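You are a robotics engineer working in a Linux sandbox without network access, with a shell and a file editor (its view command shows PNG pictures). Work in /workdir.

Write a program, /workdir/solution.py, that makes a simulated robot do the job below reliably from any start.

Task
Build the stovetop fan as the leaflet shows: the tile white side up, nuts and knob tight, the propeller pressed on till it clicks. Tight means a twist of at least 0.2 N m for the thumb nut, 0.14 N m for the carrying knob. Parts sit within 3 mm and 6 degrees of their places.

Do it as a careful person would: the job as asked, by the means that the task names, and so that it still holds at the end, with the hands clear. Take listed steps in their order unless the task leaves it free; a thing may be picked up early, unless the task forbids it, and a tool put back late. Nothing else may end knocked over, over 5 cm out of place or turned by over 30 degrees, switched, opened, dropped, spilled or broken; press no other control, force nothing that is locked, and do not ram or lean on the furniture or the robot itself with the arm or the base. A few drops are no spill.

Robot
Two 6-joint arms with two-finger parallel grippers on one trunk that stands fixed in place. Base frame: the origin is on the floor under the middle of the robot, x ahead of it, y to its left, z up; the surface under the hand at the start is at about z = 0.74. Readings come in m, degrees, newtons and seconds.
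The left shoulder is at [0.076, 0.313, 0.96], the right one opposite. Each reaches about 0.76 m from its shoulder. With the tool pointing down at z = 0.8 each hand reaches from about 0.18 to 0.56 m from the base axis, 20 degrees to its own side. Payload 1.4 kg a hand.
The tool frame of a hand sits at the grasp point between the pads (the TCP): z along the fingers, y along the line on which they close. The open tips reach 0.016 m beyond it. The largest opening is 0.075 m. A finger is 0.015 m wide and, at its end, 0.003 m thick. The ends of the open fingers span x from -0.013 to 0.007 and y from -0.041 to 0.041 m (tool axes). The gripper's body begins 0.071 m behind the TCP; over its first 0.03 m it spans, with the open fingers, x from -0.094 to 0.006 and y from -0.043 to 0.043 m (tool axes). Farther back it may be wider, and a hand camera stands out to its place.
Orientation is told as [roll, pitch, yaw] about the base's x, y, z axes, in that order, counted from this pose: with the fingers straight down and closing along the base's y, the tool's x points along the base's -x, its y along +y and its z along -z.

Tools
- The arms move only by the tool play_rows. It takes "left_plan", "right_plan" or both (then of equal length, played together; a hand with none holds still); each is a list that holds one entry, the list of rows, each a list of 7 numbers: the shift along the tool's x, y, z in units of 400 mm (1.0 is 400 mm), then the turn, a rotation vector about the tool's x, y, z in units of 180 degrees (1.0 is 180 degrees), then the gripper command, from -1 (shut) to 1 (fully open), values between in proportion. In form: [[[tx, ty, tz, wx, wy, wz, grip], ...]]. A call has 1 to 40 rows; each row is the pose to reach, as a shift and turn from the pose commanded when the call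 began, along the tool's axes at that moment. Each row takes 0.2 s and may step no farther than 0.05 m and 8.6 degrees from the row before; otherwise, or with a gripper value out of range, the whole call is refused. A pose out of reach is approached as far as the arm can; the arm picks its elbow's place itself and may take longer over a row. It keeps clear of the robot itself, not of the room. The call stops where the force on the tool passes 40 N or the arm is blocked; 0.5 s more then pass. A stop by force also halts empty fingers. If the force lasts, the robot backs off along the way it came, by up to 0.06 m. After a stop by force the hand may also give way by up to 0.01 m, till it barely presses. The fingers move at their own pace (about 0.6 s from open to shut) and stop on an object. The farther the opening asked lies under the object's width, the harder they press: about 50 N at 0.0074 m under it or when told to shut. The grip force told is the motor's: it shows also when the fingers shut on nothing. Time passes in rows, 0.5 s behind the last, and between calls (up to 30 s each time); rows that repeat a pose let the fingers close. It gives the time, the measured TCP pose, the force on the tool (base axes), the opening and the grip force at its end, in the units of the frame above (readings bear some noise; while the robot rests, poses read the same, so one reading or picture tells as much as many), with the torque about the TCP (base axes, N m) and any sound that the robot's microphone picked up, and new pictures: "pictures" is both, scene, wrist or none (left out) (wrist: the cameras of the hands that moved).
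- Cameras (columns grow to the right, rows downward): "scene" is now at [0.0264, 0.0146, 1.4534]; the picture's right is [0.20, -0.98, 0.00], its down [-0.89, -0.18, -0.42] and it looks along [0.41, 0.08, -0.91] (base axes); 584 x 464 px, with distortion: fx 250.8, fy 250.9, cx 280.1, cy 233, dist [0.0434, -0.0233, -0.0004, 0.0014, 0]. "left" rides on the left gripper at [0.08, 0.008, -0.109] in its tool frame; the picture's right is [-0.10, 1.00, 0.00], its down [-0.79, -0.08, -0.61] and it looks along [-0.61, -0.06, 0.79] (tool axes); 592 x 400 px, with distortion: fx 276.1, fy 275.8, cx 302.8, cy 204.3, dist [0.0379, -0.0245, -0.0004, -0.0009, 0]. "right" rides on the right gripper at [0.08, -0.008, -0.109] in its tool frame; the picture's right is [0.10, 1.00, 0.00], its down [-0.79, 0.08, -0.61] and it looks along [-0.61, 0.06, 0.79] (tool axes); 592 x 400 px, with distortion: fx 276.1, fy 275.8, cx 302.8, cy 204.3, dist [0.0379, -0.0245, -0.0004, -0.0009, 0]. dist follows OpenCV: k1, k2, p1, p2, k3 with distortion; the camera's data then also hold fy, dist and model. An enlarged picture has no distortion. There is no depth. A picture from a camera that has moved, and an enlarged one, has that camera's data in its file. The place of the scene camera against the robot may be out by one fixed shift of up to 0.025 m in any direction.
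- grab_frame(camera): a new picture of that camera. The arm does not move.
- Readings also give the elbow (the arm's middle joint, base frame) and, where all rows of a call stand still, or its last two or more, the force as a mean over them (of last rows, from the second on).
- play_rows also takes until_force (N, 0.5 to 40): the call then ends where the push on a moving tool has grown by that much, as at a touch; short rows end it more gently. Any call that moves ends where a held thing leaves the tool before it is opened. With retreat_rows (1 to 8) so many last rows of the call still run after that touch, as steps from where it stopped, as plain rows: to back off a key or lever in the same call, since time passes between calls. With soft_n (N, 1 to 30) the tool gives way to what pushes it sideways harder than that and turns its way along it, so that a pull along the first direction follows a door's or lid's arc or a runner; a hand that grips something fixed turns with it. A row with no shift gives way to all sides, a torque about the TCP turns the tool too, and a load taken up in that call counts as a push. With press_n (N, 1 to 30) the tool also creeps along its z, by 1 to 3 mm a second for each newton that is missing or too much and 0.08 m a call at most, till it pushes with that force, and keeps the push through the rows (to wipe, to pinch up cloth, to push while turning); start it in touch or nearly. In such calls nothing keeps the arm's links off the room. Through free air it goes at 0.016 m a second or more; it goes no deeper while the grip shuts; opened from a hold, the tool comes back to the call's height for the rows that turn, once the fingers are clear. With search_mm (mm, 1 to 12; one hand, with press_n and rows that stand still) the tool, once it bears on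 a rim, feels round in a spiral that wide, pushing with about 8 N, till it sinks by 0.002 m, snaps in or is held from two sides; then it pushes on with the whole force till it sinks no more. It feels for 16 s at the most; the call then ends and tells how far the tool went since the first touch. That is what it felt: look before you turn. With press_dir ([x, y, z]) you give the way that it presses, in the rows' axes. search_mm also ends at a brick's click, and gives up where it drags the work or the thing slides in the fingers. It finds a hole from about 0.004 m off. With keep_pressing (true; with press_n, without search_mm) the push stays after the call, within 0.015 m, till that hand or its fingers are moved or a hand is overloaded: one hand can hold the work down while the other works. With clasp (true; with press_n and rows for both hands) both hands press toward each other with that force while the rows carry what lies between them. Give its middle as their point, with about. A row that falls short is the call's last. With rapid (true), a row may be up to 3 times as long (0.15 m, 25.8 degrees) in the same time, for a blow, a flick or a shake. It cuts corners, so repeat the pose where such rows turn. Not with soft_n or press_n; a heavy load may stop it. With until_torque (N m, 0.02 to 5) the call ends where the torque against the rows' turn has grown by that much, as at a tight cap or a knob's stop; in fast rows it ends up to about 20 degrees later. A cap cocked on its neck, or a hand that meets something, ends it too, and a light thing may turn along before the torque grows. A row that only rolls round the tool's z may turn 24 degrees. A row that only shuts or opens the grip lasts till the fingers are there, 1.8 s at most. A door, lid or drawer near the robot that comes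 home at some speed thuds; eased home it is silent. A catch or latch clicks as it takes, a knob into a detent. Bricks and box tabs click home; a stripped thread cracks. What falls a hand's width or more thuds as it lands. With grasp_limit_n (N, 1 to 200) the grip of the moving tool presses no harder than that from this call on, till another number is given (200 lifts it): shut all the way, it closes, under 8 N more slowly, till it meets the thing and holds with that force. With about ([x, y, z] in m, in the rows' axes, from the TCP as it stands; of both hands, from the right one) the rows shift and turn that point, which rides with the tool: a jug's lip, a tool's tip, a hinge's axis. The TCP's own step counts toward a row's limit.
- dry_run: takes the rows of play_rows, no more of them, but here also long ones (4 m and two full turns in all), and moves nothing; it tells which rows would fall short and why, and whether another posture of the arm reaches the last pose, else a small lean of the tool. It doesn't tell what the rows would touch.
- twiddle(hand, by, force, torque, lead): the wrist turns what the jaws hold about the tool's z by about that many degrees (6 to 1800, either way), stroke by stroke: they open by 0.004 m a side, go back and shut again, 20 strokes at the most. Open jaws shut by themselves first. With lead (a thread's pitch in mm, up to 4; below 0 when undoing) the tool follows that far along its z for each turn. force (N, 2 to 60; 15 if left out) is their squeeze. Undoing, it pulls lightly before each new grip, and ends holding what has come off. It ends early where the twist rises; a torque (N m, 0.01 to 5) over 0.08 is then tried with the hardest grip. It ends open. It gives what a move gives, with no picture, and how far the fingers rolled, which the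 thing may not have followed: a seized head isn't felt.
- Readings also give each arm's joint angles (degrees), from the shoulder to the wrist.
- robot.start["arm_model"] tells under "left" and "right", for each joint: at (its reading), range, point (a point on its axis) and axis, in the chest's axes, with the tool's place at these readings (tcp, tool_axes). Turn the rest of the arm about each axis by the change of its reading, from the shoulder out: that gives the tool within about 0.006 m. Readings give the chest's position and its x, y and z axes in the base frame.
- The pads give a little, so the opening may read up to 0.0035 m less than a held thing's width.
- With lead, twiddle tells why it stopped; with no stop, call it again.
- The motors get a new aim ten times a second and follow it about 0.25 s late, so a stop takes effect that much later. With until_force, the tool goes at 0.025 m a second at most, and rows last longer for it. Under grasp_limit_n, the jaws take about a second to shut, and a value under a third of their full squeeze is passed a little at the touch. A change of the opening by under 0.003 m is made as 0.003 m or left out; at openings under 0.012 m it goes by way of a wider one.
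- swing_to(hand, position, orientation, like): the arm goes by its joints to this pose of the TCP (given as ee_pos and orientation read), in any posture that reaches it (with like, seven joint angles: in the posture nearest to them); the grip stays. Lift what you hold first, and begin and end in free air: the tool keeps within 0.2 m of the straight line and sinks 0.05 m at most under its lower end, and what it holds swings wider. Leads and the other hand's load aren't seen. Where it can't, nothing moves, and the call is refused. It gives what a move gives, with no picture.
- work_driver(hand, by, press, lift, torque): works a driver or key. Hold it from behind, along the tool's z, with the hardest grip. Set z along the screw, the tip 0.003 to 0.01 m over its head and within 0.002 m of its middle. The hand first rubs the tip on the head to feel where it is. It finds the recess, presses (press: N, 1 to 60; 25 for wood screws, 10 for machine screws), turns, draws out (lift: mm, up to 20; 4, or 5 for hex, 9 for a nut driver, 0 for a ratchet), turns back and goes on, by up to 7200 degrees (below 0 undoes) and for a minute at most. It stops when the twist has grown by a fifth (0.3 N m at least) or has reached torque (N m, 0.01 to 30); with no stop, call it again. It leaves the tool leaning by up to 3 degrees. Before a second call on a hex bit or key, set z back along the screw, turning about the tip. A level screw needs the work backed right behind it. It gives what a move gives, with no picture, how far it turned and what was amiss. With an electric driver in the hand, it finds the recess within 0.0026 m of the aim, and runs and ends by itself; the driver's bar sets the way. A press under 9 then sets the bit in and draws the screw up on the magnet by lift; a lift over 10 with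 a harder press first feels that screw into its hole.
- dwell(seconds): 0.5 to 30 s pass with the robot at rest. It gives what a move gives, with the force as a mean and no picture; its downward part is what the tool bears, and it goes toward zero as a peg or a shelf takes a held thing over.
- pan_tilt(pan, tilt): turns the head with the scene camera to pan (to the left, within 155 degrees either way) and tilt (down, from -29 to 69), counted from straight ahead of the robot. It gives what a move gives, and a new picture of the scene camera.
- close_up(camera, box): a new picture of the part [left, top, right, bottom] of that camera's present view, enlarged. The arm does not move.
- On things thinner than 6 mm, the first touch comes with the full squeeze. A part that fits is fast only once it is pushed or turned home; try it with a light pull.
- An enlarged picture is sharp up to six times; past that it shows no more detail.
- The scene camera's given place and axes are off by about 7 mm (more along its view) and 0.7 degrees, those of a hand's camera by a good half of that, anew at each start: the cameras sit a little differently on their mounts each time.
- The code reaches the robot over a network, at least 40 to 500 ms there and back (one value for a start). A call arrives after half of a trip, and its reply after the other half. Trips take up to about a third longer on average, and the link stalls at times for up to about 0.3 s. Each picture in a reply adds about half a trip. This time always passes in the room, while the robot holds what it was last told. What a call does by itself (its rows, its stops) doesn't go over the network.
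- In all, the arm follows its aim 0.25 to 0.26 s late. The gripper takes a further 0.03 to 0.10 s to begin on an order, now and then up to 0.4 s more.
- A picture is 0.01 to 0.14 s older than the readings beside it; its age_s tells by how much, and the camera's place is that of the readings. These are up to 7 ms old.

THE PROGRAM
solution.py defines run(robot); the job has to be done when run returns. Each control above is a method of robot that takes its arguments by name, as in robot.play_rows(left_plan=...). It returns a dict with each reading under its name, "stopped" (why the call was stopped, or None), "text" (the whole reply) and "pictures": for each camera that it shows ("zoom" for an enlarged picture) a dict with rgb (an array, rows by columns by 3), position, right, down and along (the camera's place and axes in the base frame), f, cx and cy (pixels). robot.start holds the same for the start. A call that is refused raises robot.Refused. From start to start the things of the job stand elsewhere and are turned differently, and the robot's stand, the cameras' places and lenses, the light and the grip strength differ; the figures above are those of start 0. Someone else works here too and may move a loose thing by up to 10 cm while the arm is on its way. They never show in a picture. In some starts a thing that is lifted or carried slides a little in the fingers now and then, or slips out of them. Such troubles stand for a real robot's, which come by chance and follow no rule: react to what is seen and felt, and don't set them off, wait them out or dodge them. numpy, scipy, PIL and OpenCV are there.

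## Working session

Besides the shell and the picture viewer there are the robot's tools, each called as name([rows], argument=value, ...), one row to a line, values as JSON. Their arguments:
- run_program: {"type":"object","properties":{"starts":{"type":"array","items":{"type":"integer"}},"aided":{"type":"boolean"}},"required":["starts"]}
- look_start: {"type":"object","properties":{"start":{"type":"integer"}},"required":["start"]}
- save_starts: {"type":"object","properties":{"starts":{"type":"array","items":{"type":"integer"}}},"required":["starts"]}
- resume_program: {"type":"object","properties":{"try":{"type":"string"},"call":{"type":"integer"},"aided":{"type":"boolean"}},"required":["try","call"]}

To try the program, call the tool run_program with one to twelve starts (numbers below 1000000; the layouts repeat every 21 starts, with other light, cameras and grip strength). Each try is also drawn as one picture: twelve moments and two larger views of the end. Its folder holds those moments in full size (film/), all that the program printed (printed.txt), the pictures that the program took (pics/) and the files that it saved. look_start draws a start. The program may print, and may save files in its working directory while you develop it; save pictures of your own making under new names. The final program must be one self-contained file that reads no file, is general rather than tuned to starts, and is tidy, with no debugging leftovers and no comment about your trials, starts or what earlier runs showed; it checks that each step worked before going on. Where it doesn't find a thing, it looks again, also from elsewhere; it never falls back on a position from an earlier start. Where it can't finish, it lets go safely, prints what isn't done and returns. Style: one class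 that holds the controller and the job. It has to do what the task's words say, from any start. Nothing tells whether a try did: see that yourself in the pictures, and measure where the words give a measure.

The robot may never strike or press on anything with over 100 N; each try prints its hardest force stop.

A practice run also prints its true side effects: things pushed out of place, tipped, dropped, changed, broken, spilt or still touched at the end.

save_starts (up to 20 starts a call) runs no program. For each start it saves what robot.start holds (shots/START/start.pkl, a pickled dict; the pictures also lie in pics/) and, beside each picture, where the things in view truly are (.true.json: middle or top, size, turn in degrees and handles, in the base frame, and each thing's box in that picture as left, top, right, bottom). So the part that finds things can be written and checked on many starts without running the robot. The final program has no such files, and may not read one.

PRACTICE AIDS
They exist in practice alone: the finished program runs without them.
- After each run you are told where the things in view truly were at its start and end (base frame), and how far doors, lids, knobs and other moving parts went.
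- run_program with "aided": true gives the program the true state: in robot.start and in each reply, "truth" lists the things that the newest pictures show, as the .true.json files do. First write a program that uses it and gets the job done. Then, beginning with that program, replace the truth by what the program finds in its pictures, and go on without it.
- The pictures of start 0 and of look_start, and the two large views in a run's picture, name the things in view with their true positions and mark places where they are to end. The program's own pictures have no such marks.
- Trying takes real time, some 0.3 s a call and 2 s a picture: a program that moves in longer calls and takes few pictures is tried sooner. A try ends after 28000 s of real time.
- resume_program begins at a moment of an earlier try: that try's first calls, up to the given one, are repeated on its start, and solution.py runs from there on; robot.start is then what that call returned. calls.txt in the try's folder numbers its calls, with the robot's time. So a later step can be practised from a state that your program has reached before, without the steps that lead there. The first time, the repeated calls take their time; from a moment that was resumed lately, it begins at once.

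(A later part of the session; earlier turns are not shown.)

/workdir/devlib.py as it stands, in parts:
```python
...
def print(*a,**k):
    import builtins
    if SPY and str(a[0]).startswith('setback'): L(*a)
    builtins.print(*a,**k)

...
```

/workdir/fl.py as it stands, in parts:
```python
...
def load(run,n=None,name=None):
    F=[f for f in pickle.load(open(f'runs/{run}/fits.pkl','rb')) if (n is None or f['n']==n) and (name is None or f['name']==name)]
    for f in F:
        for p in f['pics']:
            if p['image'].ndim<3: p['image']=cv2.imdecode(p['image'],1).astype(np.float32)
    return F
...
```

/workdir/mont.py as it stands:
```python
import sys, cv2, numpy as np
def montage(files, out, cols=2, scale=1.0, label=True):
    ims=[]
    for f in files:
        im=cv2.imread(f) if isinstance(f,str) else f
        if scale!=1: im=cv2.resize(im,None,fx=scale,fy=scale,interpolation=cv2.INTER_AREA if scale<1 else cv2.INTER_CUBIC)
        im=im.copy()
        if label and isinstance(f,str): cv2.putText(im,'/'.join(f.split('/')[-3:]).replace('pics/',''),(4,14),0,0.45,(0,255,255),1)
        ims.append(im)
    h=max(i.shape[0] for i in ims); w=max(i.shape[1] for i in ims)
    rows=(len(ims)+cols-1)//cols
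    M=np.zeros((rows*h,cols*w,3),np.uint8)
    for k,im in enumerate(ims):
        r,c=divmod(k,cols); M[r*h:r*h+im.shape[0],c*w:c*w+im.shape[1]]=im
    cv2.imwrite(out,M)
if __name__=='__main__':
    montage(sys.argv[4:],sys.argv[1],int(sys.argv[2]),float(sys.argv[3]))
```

View /workdir/tmp/m.png

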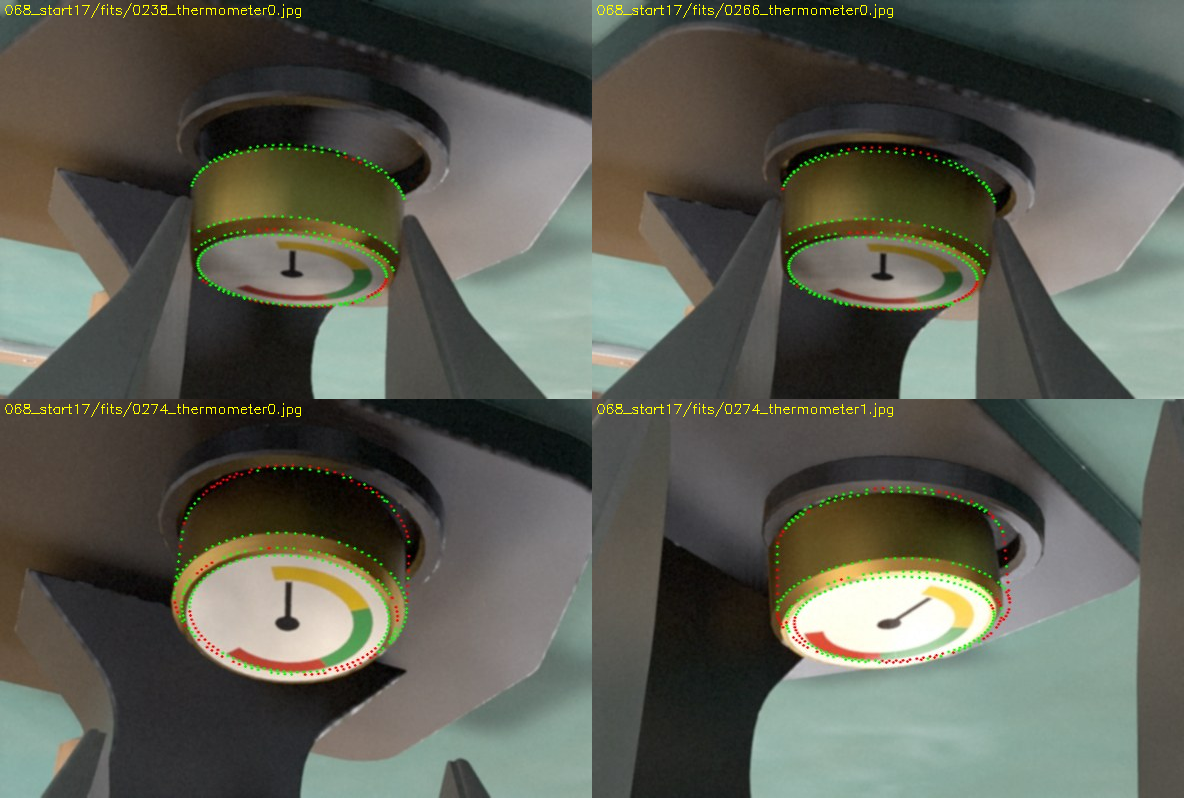

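```bash
cd /workdir && for r in 067_start1 067_start8 067_start9 067_start12 068_start1 068_start3; do echo "== $r"; sed -n '/STEP 3/,/STEP 4/p' runs/$r/log.txt | grep "WATCH\|MEASURE\|setback\|TRUE\|PICK" | awk '/WATCH/{w[++n]=$0;next}{for(i=(n>5?n-4:1);i<=n;i+=2)print w[i];n=0;print}' | cut -c1-100 | head -16; done
```

```text
== 067_start1
[155 266s] PICK tile ('left', 270, 0) [467.89  84.03]
[191 319s] WATCH tile [-0.71  1.22  1.66] tilt [-4.3 -3.7] yaw 90.1 q 0.86 fan [350.2  18.7 741.1] [
[196 323s] WATCH tile [-0.88 -0.38  1.95] tilt [-4.2 -3.9] yaw 90.4 q 0.86 fan [349.7  18.6 740.6] [
[201 327s] WATCH tile [-0.85 -0.41  1.85] tilt [-4.3 -4. ] yaw 90.3 q 0.86 fan [349.3  18.7 740.7] [
[210 341s] MEASURE tile [-0.56 -0.11 -1.05 -1.37 -0.06 -0.16]
[211 341s] TRUE the tile [0.35, 0.014, 0.791] -45.0 therm 0,-58,15 y-73 t0 | tile -1,-1,79 y0 t0
== 067_start8
[271 375s] PICK tile ('left', 270, 50) [625.21 -51.97]
[291 416s] PICK tile ('right', 90, 10) [503.59 -40.2 ]
[344 472s] WATCH tile [ 0.3  -0.14  2.1 ] tilt [ 4.3 -3.9] yaw 0.1 q 0.82 fan [353.1  20.8 740.5] [-
[349 474s] WATCH tile [ 0.27 -0.74  2.15] tilt [ 4.2 -3.9] yaw 0.2 q 0.79 fan [353.2  20.5 740.6] [-
[354 477s] WATCH tile [ 0.26 -0.71  2.18] tilt [ 4.2 -4.1] yaw 0.3 q 0.77 fan [353.5  20.5 740.5] [-
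[363 488s] MEASURE tile [ 0.24  0.33 -0.51  0.48 -0.04 -0.18]
[364 488s] TRUE the tile [0.331, 0.007, 0.791] -45.0 therm -0,-58,15 y104 t0 | tile 1,1,79 y-180 t0
== 067_start9
[180 328s] PICK tile ('left', 270, 0) [448.94  88.9 ]
[211 376s] WATCH tile [-0.99  0.41  1.81] tilt [-4.1 -3.5] yaw 90.4 q 0.84 fan [343.7  17.  740.8] [
[216 380s] WATCH tile [-0.95 -0.6   3.28] tilt [-3.9 -3.4] yaw 90.0 q 0.86 fan [343.7  16.7 740.8] [
[221 384s] WATCH tile [-0.99 -0.46  3.09] tilt [-4.2 -3.6] yaw 90.3 q 0.86 fan [343.1  16.7 741. ] [
[230 398s] MEASURE tile [-3.09 -1.62  2.36 -0.07 -0.14 -0.22]
[230 398s] setback: the tile does not sit in its place
[260 442s] MEASURE tile [ 2.05 -3.27  1.83  1.24 -0.06  0.02]
[260 442s] PICK tile ('left', 0, 0) [344.87  14.91]
[296 493s] WATCH tile [-1.01  0.13  1.85] tilt [-4.  -3.1] yaw -0.1 q 0.86 fan [343.8  17.  741.1] [
[301 497s] WATCH tile [-0.9  -0.43  2.04] tilt [-4.  -3.3] yaw -0.2 q 0.84 fan [343.3  16.8 740.8] [
[306 501s] WATCH tile [-0.92 -0.47  2.07] tilt [-4.1 -3.5] yaw -0.2 q 0.84 fan [343.3  16.6 741.4] [
[315 515s] MEASURE tile [ 2.52 -3.94  1.75  0.12 -1.43 -0.46]
[315 515s] setback: the tile does not sit in its place
[345 559s] MEASURE tile [ 2.45 -4.22  2.19 -0.    0.05 -0.44]
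[345 559s] PICK tile ('left', 0, 0) [344.5   13.93]
[379 607s] WATCH tile [-1.06  0.26  1.43] tilt [-3.9 -3.4] yaw -0.0 q 0.84 fan [343.6  16.9 741.2] [
== 067_start12
[175 266s] PICK tile ('left', 90, 0) [446.11 334.14]
[204 305s] WATCH tile [-0.79  0.05  2.26] tilt [-4. -4.] yaw -89.2 q 0.87 fan [346.7  17.8 740.7] [-
[209 308s] WATCH tile [-0.67 -0.58  2.3 ] tilt [-4.3 -3.7] yaw -89.7 q 0.87 fan [346.2  17.8 740.7] 
[214 311s] WATCH tile [-0.69 -0.56  2.37] tilt [-4.3 -3.8] yaw -89.7 q 0.86 fan [346.   17.8 740.8] 
[223 323s] MEASURE tile [ 0.37  0.88 -0.97  1.33  0.04 -0.28]
[224 323s] TRUE the tile [0.332, 0.006, 0.791] -45.0 therm -1,-57,15 y-173 t0 | tile 1,-1,79 y90 t0
== 068_start1
[195 324s] PICK tile ('left', 0, 0) [466.91  86.28]
[219 370s] WATCH tile [-0.33 -0.63 -2.03] tilt [1.6 0. ] yaw 0.0 q 0.88 fan [346.2  19.4 740.6] [ 0.
[224 375s] WATCH tile [-0.62 -0.07  2.2 ] tilt [-3.9 -3.8] yaw 0.1 q 0.83 fan [345.9  17.8 740.8] [ 
[229 380s] WATCH tile [-0.7  -0.24  2.18] tilt [-3.9 -3.9] yaw 0.2 q 0.83 fan [345.6  17.7 740.9] [ 
[237 391s] MEASURE tile [-0.72 -0.6  -0.27  0.07 -1.37  0.03]
[238 391s] TRUE the tile [0.346, 0.013, 0.791] -45.0 therm -0,-58,15 y-97 t0 | tile -1,-1,79 y-90 t0
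== 068_start3
[352 620s] PICK tile ('right', 90, 0) [ 461.36 -157.29]
[355 628s] setback: the tile is not where it was
[378 642s] PICK tile ('right', 90, 20) [ 521.92 -140.6 ]
[403 697s] WATCH tile [-0.44 -0.37 -2.35] tilt [-0.3  0.8] yaw -0.0 q 0.76 fan [343.   21.3 740.2] [
[408 702s] WATCH tile [ 0.2  -0.09  3.08] tilt [ 3.9 -3.8] yaw 0.4 q 0.70 fan [343.4  20.4 740.3] [-
[413 706s] WATCH tile [ 0.09 -0.06  3.16] tilt [ 4.  -4.3] yaw 0.5 q 0.74 fan [344.1  20.2 739.9] [-
[421 717s] MEASURE tile [ 0.42 -0.27  0.02  1.05 -0.12 -0.09]
[422 717s] TRUE the tile [0.322, 0.009, 0.791] -45.0 therm 1,-57,15 y-60 t0 | tile 1,-0,79 y90 t0
```

```bash
cd /workdir && grep -n "DRAW_NEARER" runs/068_start2/log.txt | head -2; grep -A7 -m2 "DRAW_NEARER" runs/068_start2/log.txt | cut -c1-170; ls runs/068_start2/fits | grep thermo | tr '\n' ' '
```

```text
142:[174 303s] DRAW_NEARER thermometer
167:[210 361s] DRAW_NEARER thermometer
[174 303s] DRAW_NEARER thermometer
[176 327s]     mv l  d [ 68.1  80.5 -55.8 -71.6   3.8 -87.7] err [ 0.08  0.03  0.18 -0.11 -0.36  0.37] mm [-0.7 -2.  -1.7] F [-0.7  0.5  0.4] sag [ 0.1 -0.3  0.3  0.  -0.
[177 327s]   fit thermometer q=0.63 at [756.92 258.45 743.25] yaw -3.7 tilt 0.8 d [ 5.16  0.5   0.93 -0.48 -0.65 -0.  ]
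[178 330s]     mv l  d [-0.1  5.  -3.8 -1.4  0.3 -0.4] err [ 0.06 -0.16  0.11 -0.03 -0.07  0.07] mm [ 0.1 -1.   1.1] F [-3.3 -0.1  1.1] sag [ 0.1 -0.4  0.4  0.  -0.1  0.2
[179 330s]   fit thermometer q=0.69 at [756.71 258.47 742.68] yaw -3.7 tilt 0.8 d [-0.21  0.01 -0.57  0.12 -0.02  0.  ]
[180 332s]     mv l  d [-0.   2.  -0.7 -1.2  0.2 -0. ] err [ 0.07 -0.33  0.48 -0.32  0.1  -0.19] mm [-0.3 -0.5  1.7] F [-1.8 -0.1  0.2] sag [ 0.1 -0.4  0.4  0.  -0.1  0.2
[181 334s]     mv l  d [-0.1  0.3 -0.5  0.3 -0.1  0.2] err [ 0.02 -0.06 -0.17  0.74 -0.12 -0.16] mm [-0.6 -0.5 -0.7] F [-1.5  0.5  4.6] sag [ 0.1 -0.4  0.4  0.  -0.1  0.2
[183 345s]     mv l  d [  0.9 -16.1  37.4 -21.8   0.9   0.6] err [-0.39  1.4  -0.27  0.66 -0.2   0.26] mm [ -4.7   4.1 -15.1] F [ 2.1 -0.2  0.6] sag [ 0.1 -0.4  0.4  0.  
--
[210 361s] DRAW_NEARER thermometer
[212 384s]     mv l  d [ 67.8  80.5 -56.7 -70.9   3.4 -87.3] err [ 0.17  0.12 -0.44  0.53 -0.28  0.19] mm [ 0.3 -2.9 -0.2] F [ 0.3 -0.4  0.1] sag [ 0.2 -0.2  0.2  0.1 -0.
[213 384s]   fit thermometer q=0.61 at [756.99 258.75 743.39] yaw -2.4 tilt 0.9 d [ 4.66  0.57  1.34 -0.55 -0.75 -0.  ]
[214 386s]     mv l  d [-0.2  4.8 -3.  -2.   0.3 -0.3] err [-0.07  0.25 -0.59  0.25 -0.05 -0.04] mm [1.3 0.5 0.4] F [ 0.6 -0.3 -0.5] sag [ 0.2 -0.1  0.   0.2 -0.1  0.1]
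[215 386s]   fit thermometer q=0.72 at [756.77 258.1  743.  ] yaw -2.4 tilt 0.8 d [-0.19 -0.66 -0.4   0.13  0.11 -0.  ]
[216 388s]     mv l  d [ 0.2  1.6 -0.  -1.5  0.2  0.1] err [-0.14 -0.22  0.19 -0.05  0.02 -0.11] mm [0.1 1.8 1.4] F [-0.7 -0.5  0.9] sag [ 0.2 -0.1  0.   0.2 -0.1  0.1]
[217 390s]     mv l  d [ 0.1  0.2 -0.2  0.  -0.   0.1] err [-0.07 -0.   -0.03  0.45 -0.08 -0.02] mm [-0.8  0.7 -1.4] F [-3.9  0.1  3.9] sag [ 0.2 -0.1  0.   0.2 -0.1  0.1
[219 401s]     mv l  d [  0.9 -16.2  37.3 -21.5   0.8   0.5] err [-0.5   1.28  0.59 -0.38 -0.48  0.29] mm [ -6.7   4.7 -15.6] F [2.2 0.2 0.7] sag [ 0.2 -0.1  0.   0.2 -0.
0023_thermometer0.jpg 0062_thermometer0.jpg 0169_thermometer0.jpg 0177_thermometer0.jpg 0179_thermometer0.jpg 0186_thermometer0.jpg 0205_thermometer0.jpg 0213_thermometer0.jpg 0215_thermometer0.jpg 0222_thermometer0.jpg 0241_thermometer0.jpg 0249_thermometer0.jpg 0251_thermometer0.jpg 0258_thermometer0.jpg 0277_thermometer0.jpg 0285_thermometer0.jpg 0287_thermometer0.jpg 0294_thermometer0.jpg 0313_thermometer0.jpg 0321_thermometer0.jpg 0323_thermometer0.jpg 0330_thermometer0.jpg 
```

```bash
cd /workdir && cat > t.py <<'E'
import json,glob,numpy as np
rows=[]
for s in range(21):
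    f=glob.glob(f'shots/{s}/pics/*scene.true.json')
    d=json.load(open(f[0]));d=d if isinstance(d,list) else d.get('things',d)
    for t in d:
        if 'centre' not in t: continue
        c=np.array(t['centre'])*1000
        r=min(np.hypot(c[0]-60,c[1]-300*k) for k in (1,-1))
        if 'leaf' not in t['name']: rows.append((round(r),s,t['name'].split()[-1],c.round().tolist()))
for r in sorted(rows)[::-1][:22]: print(r)
E
python3 t.py; cat mock.py | head -70
```

```text
(716, 0, 'knob', [753.0, 480.0, 754.0])
(706, 16, 'tile', [762.0, 379.0, 745.0])
(697, 2, 'thermometer', [756.0, 263.0, 747.0])
(688, 5, 'block', [736.0, 172.0, 790.0])
(685, 8, 'block', [741.0, 372.0, 790.0])
(677, 20, 'nut', [693.0, -60.0, 747.0])
(673, 15, 'spacer', [702.0, 99.0, 745.0])
(671, 10, 'block', [719.0, 175.0, 790.0])
(670, 1, 'knob', [672.0, -27.0, 754.0])
(668, 16, 'propeller', [728.0, -300.0, 755.0])
(667, 7, 'nut', [661.0, 11.0, 747.0])
(661, 11, 'block', [720.0, 335.0, 790.0])
(660, 5, 'thermometer', [675.0, -61.0, 747.0])
(658, 18, 'spacer', [705.0, 171.0, 745.0])
(657, 10, 'spacer', [664.0, 41.0, 745.0])
(653, 13, 'block', [712.0, 339.0, 790.0])
(650, 13, 'knob', [678.0, -97.0, 754.0])
(649, 0, 'thermometer', [696.0, 173.0, 747.0])
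(647, 5, 'nut', [696.0, -179.0, 747.0])
(642, 17, 'spacer', [655.0, 60.0, 745.0])
(635, 6, 'block', [695.0, 317.0, 790.0])
(632, 18, 'spacer', [691.0, 262.0, 745.0])
"""kinematic mock of the whole job: perfect vision, no friction; reports setbacks, hops, clipping, clearances"""
import json,glob,sys,time,traceback
exec(open('built.py').read())
np.set_printoptions(precision=1,suppress=True,linewidth=200)
def truth_pose(t):
    n=t['name'].split()[-1]; c=np.array(t['centre'])*1000
    return standing(c[0],c[1],t['yaw'])@shift(*{'foot':(0,18.5,0),'block':(0,3.5,0),'motor':(0,21.5,0)}.get(n,(0,0,0)))
def things(s): return json.load(open(glob.glob(f'shots/{s}/pics/*scene*.true.json')[0]))['things']
def play(q): return np.zeros(6)
def fit_pose(shape,pose,*a,**k): return pose,.9
def search_pose(shape,guesses,*a,**k): return guesses[len(guesses)//2],.9
def pocket_evidence(shape,pose,*a): return 5*(np.allclose(pose,B.block.pose))
import pickle
class Rob:
    class Refused(Exception): pass
class Mock(FanBuilder):
    def __init__(s,start,seed=0):
        global B;B=s
        r=Rob();r.start=pickle.load(open(f'shots/{start}/start.pkl','rb'));super().__init__(r)
        s.hist=[];s.rowsn=0;s.R=np.random.default_rng(start*100+seed);s.minroom=(99,);s.mingap=(999,);s.clip=(0,);s.name=''
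        T=things(start);s.true={}
        for name in KINDS:
            for p,t in zip([p for p in s.parts if p.name==name],[t for t in T if t['name'].split()[-1]==name]): p.true=truth_pose(t)
        s.leaf=next((t for t in T if 'leaflet' in t['name']),None)
    def call(s,*a,**k): return {'stopped':None,'heard':'snap'}
    def get_ready(s):
        for side,a in s.arms.items():
            a.offsets=s.R.normal(0,1,6)*[.6,.4,.6,1.8,1.3,3.5];a.q=a.aim=s.joints(a,shift(200,300*SIDES[side],950)@pointing(0,10))
        c=s.cameras['scene'];c['pose']=shift(26,0,1460)@turn(Y,55+90)@turn(Z,-90)
        s.clutter=[]
        if s.leaf is not None:
            t=s.leaf;P=standing(t['centre'][0]*1000,t['centre'][1]*1000,t['yaw']);h=np.array(t['size'][:2])*500
            s.clutter=moved(solid(rectangle(-h[0],h[0],-h[1],h[1]),0,300),P)['solids']
        s.survey();s.calibrate()
    def survey(s,*a):
        for a in s.arms.values(): s.park(a)
        for p in s.parts:
            if p.pose is None: p.pose=shift(*s.R.normal(0,[6,4,0]))@p.true;p.rough=True
    def adjust(s): pass
    def draw_nearer(s,p,*a): s.hist+=[p.name[:3]+':DRAG','>'];super().draw_nearer(p,*a)
    def zoom(s,name,*a): return s.camera(name)
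    def sight(s,p,name,*a,**k):
        if getattr(p,'rough',0) and name!='scene': p.pose=p.true;p.rough=False
        return True
    def send(s,arm,aims,openings=None,**o):
        s.rowsn+=len(aims)+3
        arm.aim=aims[-1];arm.q=aims[-1]-arm.strain
        if openings:
            arm.opening=openings[-1];arm.width=openings[-1] or getattr(s,'want',20)
        o=s.other(arm);ob=arm_balls(o.side,o.q+o.offsets,BODY)
        for q in aims[::3]: s.mingap=min(s.mingap,(round(gap(arm_balls(arm.side,q+arm.offsets,BODY),ob)),s.name))
    def follow(s,arm,path,*a,**k):
        e=max(np.linalg.norm((forward(arm.side,within_limits(q))-forward(arm.side,q))[:3,3]) for q in path)
        s.clip=max(s.clip,(round(e),s.name,sys._getframe(2).f_code.co_name));super().follow(arm,path,*a,**k);arm.sag=np.zeros(6)
    def slide(s,arm,goal,*a,**k):
        super().slide(arm,goal,*a,**k);e=np.linalg.norm((s.tool(arm)-goal)[:3,3]);s.clip=max(s.clip,(round(e),s.name,sys._getframe(1).f_code.co_name))
    def pick(s,part,way):
        s.want=part.kind.width;s.hist.append(f'{part.name[:3]}:{way.side[0]}{way.azimuth:.0f}/{way.tilt}');super().pick(part,way)
    def brace(s,*a): s.want=49.8;super().brace(*a)
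    def put(s,part,pose): s.hist.append(f'>({pose[0,3]:.0f},{pose[1,3]:.0f})');super().put(part,pose)
    def twist(s,arm): return .5*(sys._getframe(1).f_code.co_name=="tighten")
    def squeeze(s,*a): return {'stopped':None,'heard':'snap'}
    def lean_in(s,part,seat,*a):
        r=super().lean_in(part,seat,*a);return r
def job(st,seed=0,first=0,last=99):
    b=Mock(st,seed);t=time.time();out=[]
    for k,(name,step) in enumerate(b.steps().items()):
        if k>last: break
        b.name=name.split()[-1]+str(k)
        try: step()
```

```bash
cd /workdir && sed -n '/STEP 8/,$p' runs/068_start1/log.txt | grep -v "  mv\|WATCH" | grep -A200 -m1 "GAUGE\|setback" | cut -c1-150 | head -30;  sed -n '/STEP 7/,/STEP 10/p' runs/068_start3/log.txt | grep "GAUGE\|STEP" | cut -c1-120
```

```text
[874 1437s] setback: the nut does not show on its stud
[888 1453s]   fit fan q=0.60 at [344.8   20.19 740.74] yaw -45.3 tilt 0.2 d [-1.7  -0.24 -0.01  0.37  0.29 -0.61]
[889 1453s]   fit propeller q=0.86 at [ 518.45 -458.19  749.79] yaw 46.2 tilt 0.3 d [-4.35 -4.03  9.79  0.05  0.34 -1.79]
[890 1453s]   fit motor q=0.80 at [ 463.57 -220.11  735.35] yaw -101.1 tilt 0.5 d [-12.53 -11.79  -4.65  -0.2    0.54  78.95]
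[891 1453s]   fit knob q=0.81 at [663.19 -35.33 737.69] yaw -1.1 tilt 0.3 d [ 0.03  0.06 -2.31 -0.03 -0.32 -1.05]
[891 1453s] REVIEW nut
[894 1469s]   fit fan q=0.66 at [346.34  19.97 738.57] yaw -45.7 tilt 0.3 d [ 1.24  0.93 -2.17 -0.16  0.4  -0.38]
[894 1469s]   fit fan q=0.66 at [346.34  19.96 738.57] yaw -45.7 tilt 0.3 d [ 1.25  0.94 -2.17  0.01  0.35 -0.38]
[897 1476s]   fit fan q=0.69 at [344.66  19.93 737.34] yaw -45.6 tilt 0.3 d [-1.14 -1.23 -1.23 -0.06 -0.09  0.05]
[897 1476s]   fit fan q=0.69 at [344.67  19.92 737.35] yaw -45.6 tilt 0.3 d [-1.14 -1.23 -1.22 -0.04  0.26  0.04]
[897 1476s]   fit nut q=0.36 at [60.58 -0.58 91.61] yaw 0.6 tilt 10.7 d [ 0.58 -0.58 -1.99 -9.95 -3.88  0.29]
[897 1476s]   fit nut q=0.54 at [60.07  0.76 87.64] yaw -0.5 tilt 1.4 d [ 0.07  0.76 -5.96  1.31  0.49 -0.53]
[897 1476s] MEASURE nut [ 0.07  0.76 -5.96  1.31  0.49 -0.53]
[902 1497s]   fit fan q=0.80 at [345.42  17.86 740.59] yaw -45.0 tilt 0.4 d [ 1.98 -0.9   3.25 -0.13 -0.63  0.67]
[902 1497s]   fit fan q=0.80 at [345.37  17.8  740.62] yaw -44.9 tilt 0.4 d [ 2.   -0.98  3.27 -0.22 -0.37  0.7 ]
[904 1497s]   fit fan q=0.79 at [345.42  18.02 740.66] yaw -44.9 tilt 0.4 d [-0.12  0.19  0.04  0.09  0.02  0.04]
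[904 1497s]   fit nut q=0.29 at [387.73 -23.71 837.4 ] yaw -44.9 tilt 0.4 d [ 0.03  0.08 -0.23 -0.    0.   -0.  ]
[904 1497s]   fit nut q=0.28 at [387.71 -23.69 837.51] yaw -44.9 tilt 0.4 d [ 0.    0.09 -2.12 -0.01  0.   -0.  ]
[904 1497s]   fit nut q=0.30 at [387.71 -23.74 836.71] yaw -44.9 tilt 0.4 d [0.03 0.05 1.07 0.   0.   0.  ]
[904 1497s] setback: the nut does not show on its stud
[918 1514s]   fit fan q=0.60 at [345.16  20.14 740.19] yaw -45.3 tilt 0.2 d [-1.69  1.31 -0.45  0.29  0.3  -0.43]
[919 1514s]   fit propeller q=0.86 at [ 518.42 -458.16  749.83] yaw 46.2 tilt 0.3 d [-4.35 -3.99  9.83  0.06  0.34 -1.79]
[920 1514s]   fit motor q=0.80 at [ 463.56 -220.11  735.38] yaw -101.1 tilt 0.5 d [-12.52 -11.79  -4.62  -0.19   0.53  78.94]
[921 1514s]   fit knob q=0.81 at [663.18 -35.33 737.7 ] yaw -0.4 tilt 0.3 d [ 0.02  0.06 -2.3  -0.02 -0.31 -0.36]
[921 1514s] REVIEW nut
[924 1530s]   fit fan q=0.68 at [345.86  20.08 738.69] yaw -45.7 tilt 0.3 d [ 0.54  0.45 -1.5  -0.12  0.4  -0.33]
[924 1530s]   fit fan q=0.68 at [345.86  20.08 738.69] yaw -45.7 tilt 0.3 d [ 0.54  0.45 -1.5   0.04  0.35 -0.33]
[927 1536s]   fit fan q=0.71 at [344.63  20.24 737.7 ] yaw -45.6 tilt 0.3 d [-0.97 -0.77 -1.   -0.   -0.06  0.03]
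[927 1536s]   fit fan q=0.71 at [344.61  20.26 737.68] yaw -45.6 tilt 0.3 d [-1.01 -0.76 -1.01  0.02  0.29  0.05]
[927 1536s]   fit nut q=0.36 at [60.56 -0.48 91.55] yaw 0.6 tilt 10.8 d [ 0.56 -0.48 -2.05 -9.95 -4.15  0.26]
[655 1037s] STEP 7 the first thumb nut cpu 142
[767 1164s] GAUGE nut 6.25 expected 6.00 fan [343.46  21.57] -45.2
[786 1264s] GAUGE nut 4.11 expected 4.01 fan [342.6   21.15] -45.5
[805 1367s] GAUGE nut 2.56 expected 2.03 fan [342.95  20.94] -45.4
[822 1451s] GAUGE nut 1.08 expected 0.40 fan [341.72  20.27] -45.0
[904 1555s] GAUGE nut 0.81 expected 0.40 fan [342.19  20.09] -45.9
[905 1555s] STEP 8 the second thumb nut cpu 161
[951 1616s] GAUGE nut 5.82 expected 6.00 fan [341.64  20.88] -45.6
[970 1716s] GAUGE nut 4.21 expected 4.01 fan [339.76  22.18] -45.3
[989 1815s] GAUGE nut 5.78 expected 2.03 fan [337.41  25.8 ] -45.2
[1006 1897s] GAUGE nut 0.62 expected 0.40 fan [340.58  22.15] -45.5
[1071 1976s] GAUGE nut 0.20 expected 0.40 fan [340.04  22.59] -45.5
[1072 1976s] STEP 9 the knob cpu 173
[1136 2068s] GAUGE knob 6.15 expected 6.00 fan [340.08  18.64] -46.2
[1152 2158s] GAUGE knob 4.25 expected 4.11 fan [340.98  19.16] -46.3
[1168 2245s] GAUGE knob 2.46 expected 2.22 fan [340.97  19.07] -46.5
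[1183 2322s] GAUGE knob 0.88 expected 0.57 fan [341.44  18.88] -46.7
[1267 2424s] GAUGE knob 0.40 expected 0.57 fan [341.53  18.67] -46.9
[1268 2424s] STEP 10 the motor cpu 187
```

```bash
cd /workdir && sed -n '/STEP 8/,$p' runs/068_start1/log.txt | grep -v "  mv" | grep -B14 -m1 "setback: the nut does not show on" | cut -c1-130; F=runs/068_start1/fits; python3 mont.py tmp/m.png 2 1 $F/0904_fan0.jpg $F/0904_nut0.jpg $F/0897_nut0.jpg $F/0897_nut1.jpg
```

```text
[859 1410s]   fit nut q=0.69 at [388.08 -22.23 848.38] yaw -11.4 tilt 1.0 d [-0.24 -0.03  0.26 -0.15  0.28 -0.01]
[859 1410s] WATCH nut [0.47 1.46 5.4 ] tilt [ 0.1 -0.1] yaw 34.0 q 0.69 fan [346.1  21.3 740.3] [-0.3  0.9]
[862 1413s]   fit fan q=0.55 at [345.31  20.58 740.18] yaw -45.4 tilt 0.8 d [ 0.01 -1.05 -0.07 -0.13  0.07 -0.05]
[862 1413s]   fit nut q=0.64 at [385.02 -23.69 838.14] yaw -11.4 tilt 1.1 d [-0.3  -0.04  0.34 -0.01  0.18 -0.04]
[862 1413s] WATCH nut [-0.73 -1.03 -4.64] tilt [0.5 1.4] yaw 34.0 q 0.64 fan [345.3  20.6 740.2] [-0.4  0.7]
[864 1413s]   fit fan q=0.56 at [345.25  20.43 740.12] yaw -45.4 tilt 0.7 d [ 0.07 -0.15 -0.05 -0.1   0.   -0.03]
[864 1413s]   fit nut q=0.63 at [384.97 -23.73 838.29] yaw -11.4 tilt 1.3 d [-0.15 -0.05  0.17  0.07  0.18  0.02]
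[864 1413s] WATCH nut [-1.28 -1.6   1.95] tilt [0.7 1.3] yaw 34.0 q 0.63 fan [345.3  20.4 740.1] [-0.4  0.6]
[872 1437s]   fit fan q=0.79 at [346.24  19.27 740.76] yaw -44.7 tilt 0.4 d [ 1.51 -0.1   0.65 -0.83 -0.7   0.75]
[872 1437s]   fit fan q=0.80 at [346.23  19.27 740.76] yaw -44.7 tilt 0.4 d [ 1.52 -0.12  0.64 -0.2  -0.36  0.74]
[874 1437s]   fit fan q=0.81 at [346.18  19.16 740.76] yaw -44.7 tilt 0.4 d [ 0.03 -0.11 -0.   -0.    0.01  0.02]
[874 1437s]   fit nut q=0.00 at [388.67 -22.37 837.72] yaw -44.7 tilt 0.4 d [ 0. -0.  0. -0.  0. -0.]
[874 1437s]   fit nut q=0.00 at [388.67 -22.36 839.72] yaw -44.7 tilt 0.4 d [ 0.  0. -0. -0.  0. -0.]
[874 1437s]   fit nut q=0.00 at [388.67 -22.38 835.72] yaw -44.7 tilt 0.4 d [ 0.  0.  0. -0.  0. -0.]
[874 1437s] setback: the nut does not show on its stud
```

View /workdir/tmp/m.png

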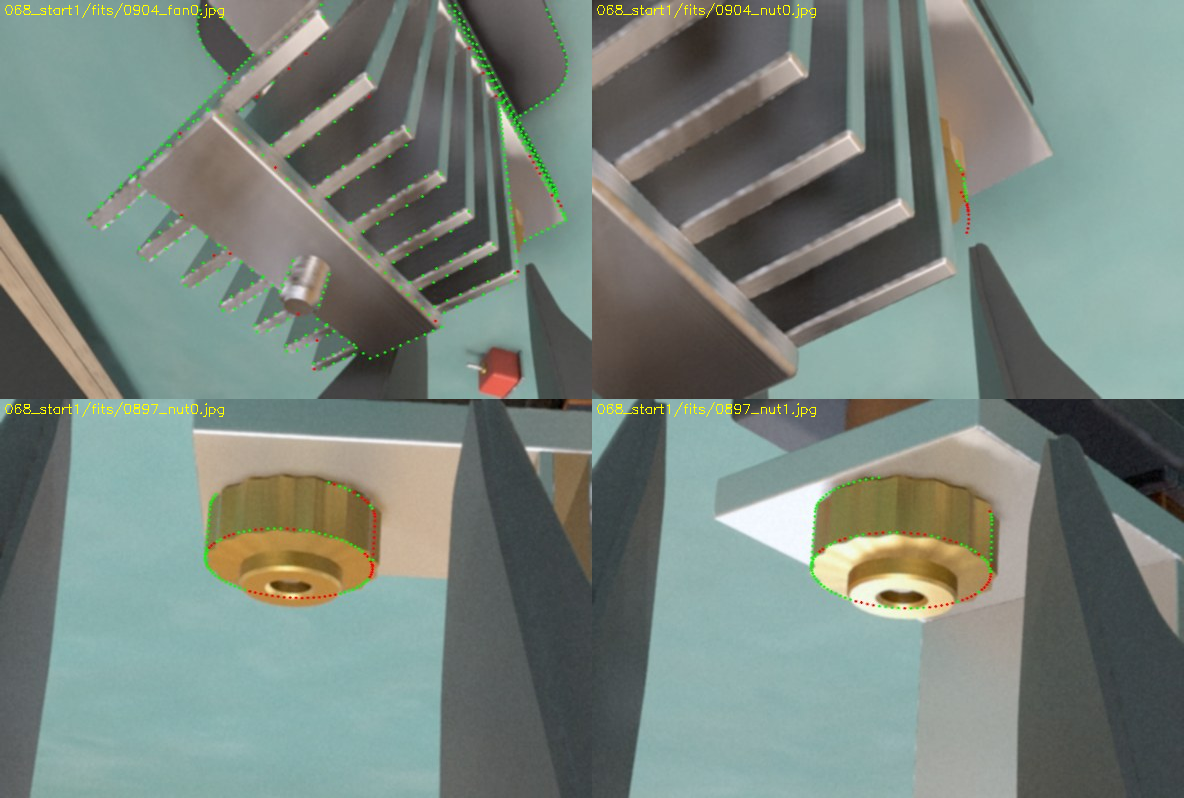

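```bash
cd /workdir && sed -n '/STEP 8/,$p' runs/068_start1/log.txt | grep "PICK\|setback\|TRUE\|play_rows\|ODD" | cut -c1-330 | head -9; sed -n '/STEP 8/,$p' runs/068_start1/log.txt | grep TRUE | tail -1;  sed -n '/STEP 8/,$p' runs/068_start1/log.txt | grep "fit nut" | head -14 | cut -c1-120
```

```text
[735 1274s] PICK nut ('right', 10, 0) [ 477.3  -321.57]
[874 1437s] setback: the nut does not show on its stud
[904 1497s] setback: the nut does not show on its stud
[934 1555s] setback: the nut does not show on its stud
[964 1612s] setback: the nut does not show on its stud
[994 1672s] setback: the nut does not show on its stud
[1024 1729s] setback: the nut does not show on its stud
[1025 1729s] TRUE the second thumb nut [0.344, 0.013, 0.791] -45.0 therm 0,-58,15 y-97 t0 | tile -1,-1,79 y-90 t0 | block -1,-4,134 y1 t0 | space -60,-1,79 y29 t0 | space 59,-1,79 y-171 t0 | nut 59,-0,98 y179 t180 | nut -61,-0,98 y158 t0
[1031 1746s] TRUE end [0.344, 0.013, 0.791] -45.0 therm 0,-58,15 y-97 t0 | tile -1,-1,79 y-90 t0 | block -1,-4,134 y1 t0 | space -60,-1,79 y29 t0 | space 59,-1,79 y-171 t0 | nut 59,-0,98 y179 t180 | nut -61,-0,98 y158 t0
[1031 1746s] TRUE end [0.344, 0.013, 0.791] -45.0 therm 0,-58,15 y-97 t0 | tile -1,-1,79 y-90 t0 | block -1,-4,134 y1 t0 | space -60,-1,79 y29 t0 | space 59,-1,79 y-171 t0 | nut 59,-0,98 y179 t180 | nut -61,-0,98 y158 t0
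[738 1285s]   fit nut q=0.68 at [ 474.2  -324.67  737.36] yaw -5.2 tilt 0.9 d [-2.8  -3.37 -4.1  -0.4   0.76  0.  ]
[740 1288s]   fit nut q=0.65 at [ 474.44 -326.4   737.27] yaw -5.2 tilt 1.4 d [ 0.4  -1.69 -0.11 -0.26  0.44 -0.  ]
[742 1290s]   fit nut q=0.64 at [ 473.92 -326.18  736.58] yaw -5.2 tilt 1.8 d [-0.53  0.17 -0.69 -0.3   0.29 -0.  ]
[744 1292s]   fit nut q=0.65 at [ 473.65 -325.62  736.36] yaw -5.2 tilt 2.0 d [-0.31  0.54 -0.23 -0.37 -0.05 -0.  ]
[746 1295s]   fit nut q=0.64 at [ 473.86 -325.42  736.22] yaw -5.4 tilt 1.7 d [ 0.73  0.26 -0.22 -0.47  1.6   0.01]
[746 1295s]   fit nut q=0.65 at [ 473.78 -325.44  736.31] yaw -5.4 tilt 2.0 d [ 0.65  0.24 -0.14 -0.52  1.93  0.03]
[746 1295s]   fit nut q=0.65 at [ 473.75 -325.44  736.33] yaw -5.4 tilt 2.1 d [ 0.62  0.23 -0.11 -0.53  1.96  0.04]
[748 1298s]   fit nut q=0.64 at [ 474.71 -325.02  781.92] yaw -5.3 tilt 1.4 d [ 0.67  0.06 -0.72  0.17 -0.58  0.05]
[751 1304s]   fit nut q=0.66 at [389.42 -25.62 861.36] yaw -25.7 tilt 1.5 d [ 0.03  0.01 -1.97  0.02  0.75 -0.04]
[754 1308s]   fit nut q=0.65 at [389.8  -22.16 851.19] yaw -26.0 tilt 3.7 d [-0.57 -0.13  0.53 -0.6   3.74 -0.02]
[757 1311s]   fit nut q=0.75 at [389.25 -23.42 845.25] yaw -25.0 tilt 3.3 d [ 0.21  0.06 -0.12  0.59 -3.47  0.02]
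[760 1314s]   fit nut q=0.73 at [389.76 -22.36 845.26] yaw -26.3 tilt 1.9 d [ 0.73  0.07 -0.84  0.01  0.46 -0.01]
[763 1316s]   fit nut q=0.72 at [389.3  -22.82 845.2 ] yaw -25.3 tilt 2.6 d [ 0.02  0.01  0.02  0.13 -1.13  0.01]
[766 1320s]   fit nut q=0.67 at [388.93 -21.68 850.69] yaw -21.1 tilt 2.2 d [-0.86 -0.14  0.92 -0.31  2.74  0.  ]
```

```bash
cd /workdir && grep "STEP\|PICK\|setback\|play_rows\|ODD" runs/068_start1/log.txt | cut -c1-200 | head -32; cat > t.py <<'E'
import json,glob,numpy as np
for s in list(range(23))+[42,1000]:
    d=json.load(open(glob.glob(f'shots/{s}/pics/*scene.true.json')[0]))['things']
    o=[(t['name'].split()[-1],t.get('tilt')) for t in d if abs(t.get('tilt',0))>3 and 'leaf' not in t['name']]
    if o: print(s,o)
d=json.load(open(glob.glob(f'shots/1/pics/*scene.true.json')[0]))['things'];print([(t['name'],t['centre']) for t in d if 'nut' in t['name']])
E
python3 t.py
```

```text
[0 0s] STEP 0 finding the parts cpu 1
[69 115s] STEP 1 the foot cpu 37
[69 115s] PICK foot ('left', 0, 0) [317.88 -22.44]
[102 210s] STEP 2 the thermometer cpu 48
[102 210s] PICK thermometer ('right', 30, 35) [ 554.72 -142.9 ]
[105 217s] setback: the thermometer is not where it was
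[131 228s] PICK thermometer ('right', 45, 35) [ 475.91 -155.18]
[195 324s] STEP 3 the tile cpu 68
[195 324s] PICK tile ('left', 0, 0) [466.91  86.28]
[238 391s] STEP 4 the first spacer cpu 75
[238 391s] PICK spacer ('left', 330, 0) [467.17 149.91]
[300 473s] STEP 5 the second spacer cpu 83
[300 473s] PICK spacer ('left', 330, 20) [533.41  22.09]
[339 529s] STEP 6 the finned block cpu 89
[341 537s] PICK block ('left', 90, 20) [579.9  210.21]
[360 568s] PICK block ('left', 0, 20) [540.01 201.35]
[376 595s] play_rows {} -> stopped in row 5 (left hand): the held thing left the tool; the commanded pose is now the measured one
[376 595s] setback: the left arm was stopped: stopped in row 5 (left hand): the held thing left the tool; the commanded pose is now the measured one
[401 634s] PICK block ('left', 0, 10) [516.73 212.82]
[460 714s] STEP 7 the first thumb nut cpu 119
[460 714s] PICK nut ('right', 10, 0) [ 494.28 -286.31]
[476 741s] play_rows {} -> stopped in row 7 (right hand): the held thing left the tool; the commanded pose is now the measured one
[476 741s] setback: the right arm was stopped: stopped in row 7 (right hand): the held thing left the tool; the commanded pose is now the measured one
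[495 751s] PICK nut ('right', 10, 0) [ 366.98 -324.4 ]
[541 822s] setback: the nut does not show between the fingers
[568 853s] PICK nut ('right', 0, 0) [ 385.7 -318.6]
[735 1274s] STEP 8 the second thumb nut cpu 150
[735 1274s] PICK nut ('right', 10, 0) [ 477.3  -321.57]
[874 1437s] setback: the nut does not show on its stud
[904 1497s] setback: the nut does not show on its stud
[934 1555s] setback: the nut does not show on its stud
[964 1612s] setback: the nut does not show on its stud
0 [('motor', 90)]
1 [('motor', 90)]
2 [('motor', 90)]
3 [('motor', 90)]
4 [('motor', 90)]
5 [('motor', 90)]
6 [('motor', 90)]
7 [('motor', 90)]
8 [('motor', 90)]
9 [('motor', 90)]
10 [('motor', 90)]
11 [('motor', 90)]
12 [('motor', 90)]
13 [('motor', 90)]
14 [('motor', 90)]
15 [('motor', 90)]
16 [('motor', 90)]
17 [('motor', 90)]
18 [('motor', 90)]
19 [('motor', 90)]
20 [('motor', 90)]
21 [('motor', 90)]
22 [('motor', 90)]
42 [('motor', 90)]
1000 [('motor', 90)]
[('thumb nut', [0.508, -0.279, 0.747]), ('thumb nut', [0.381, -0.318, 0.747])]
```

```bash
cd /workdir && grep -l "left the tool" runs/*/log.txt runs/*/printed.txt 2>/dev/null; grep -B3 "play_rows {} -> .*left the tool" runs/068_start1/log.txt | cut -c1-200; for d in runs/068_*; do echo $d $(grep -c PICK $d/log.txt) $(grep -c "not where it was" $d/log.txt) $(grep setback $d/log.txt | grep -v "not where\|do not hold the motor\|no hand can reach" | cut -d: -f2- | sort | uniq -c | tr '\n' ';'); done
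```

```text
runs/029_start1/log.txt
runs/067_start1/log.txt
runs/068_start1/log.txt
runs/067_start1/printed.txt
runs/068_start1/printed.txt
[373 588s]   fit block q=0.82 at [539.47 202.5  738.45] yaw -81.9 tilt 0.3 d [-0.01 -0.5   0.49 -0.35 -0.1  -0.03]
[374 592s]     mv l block d [-0.4 -2.  -7.6  9.8 -0.  -0.4] err [ 0.12  1.69  0.46 -0.01  0.04 -0.13] mm [ -4.7  -0.1 -16.3] F [ 5.  -1.3 -1.7] sag [ 0.   1.6  0.8 -0.1  0.2 -0.2]
[375 592s]   fit block q=0.81 at [531.57 206.23 772.03] yaw -82.1 tilt 2.2 d [-0.02 -0.03 -0.06 -0.    0.04  0.04]
[376 595s] play_rows {} -> stopped in row 5 (left hand): the held thing left the tool; the commanded pose is now the measured one
--
[472 737s]     mv r  d [ 0.   0.  -0.3  0.2  0.   0. ] err [ 0.   -0.05  0.13 -0.07 -0.03 -0.  ] mm [-0.3  0.1 -0.1] F [ 0.7 -0.4  0. ] sag [ 0.1  0.3 -0.3  0.2 -0.   0.1]
[473 737s]   fit nut q=0.72 at [ 491.53 -288.63  737.63] yaw -2.1 tilt 1.4 d [ 0.17  0.27 -0.33 -0.01 -0.07  0.  ]
[475 739s]   fit nut q=0.75 at [ 491.31 -288.34  737.4 ] yaw -2.0 tilt 0.9 d [-0.12  0.11  0.16 -0.14  0.82  0.07]
[476 741s] play_rows {} -> stopped in row 7 (right hand): the held thing left the tool; the commanded pose is now the measured one
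runs/068_start0 1 0
runs/068_start1 13 1 1 the left arm was stopped: stopped in row 5 (left hand): the held thing left the tool; the commanded pose is now the measured one; 1 the nut does not show between the fingers; 6 the nut does not show on its stud; 1 the right arm was stopped: stopped in row 7 (right hand): the held thing left the tool; the commanded pose is now the measured one;
runs/068_start12 9 4 1 the thermometer does not sit in its place;
runs/068_start16 1 0
runs/068_start17 5 1 1 the thermometer does not sit in its place;
runs/068_start18 1 0
runs/068_start2 4 6
runs/068_start3 20 1 1 the fingers do not hold the foot;
runs/068_start4 3 0 1 the thermometer does not sit in its place;
runs/068_start7 1 0
runs/068_start8 6 1 2 the thermometer does not sit in its place;
runs/068_start9 4 0 1 the thermometer does not sit in its place;
```

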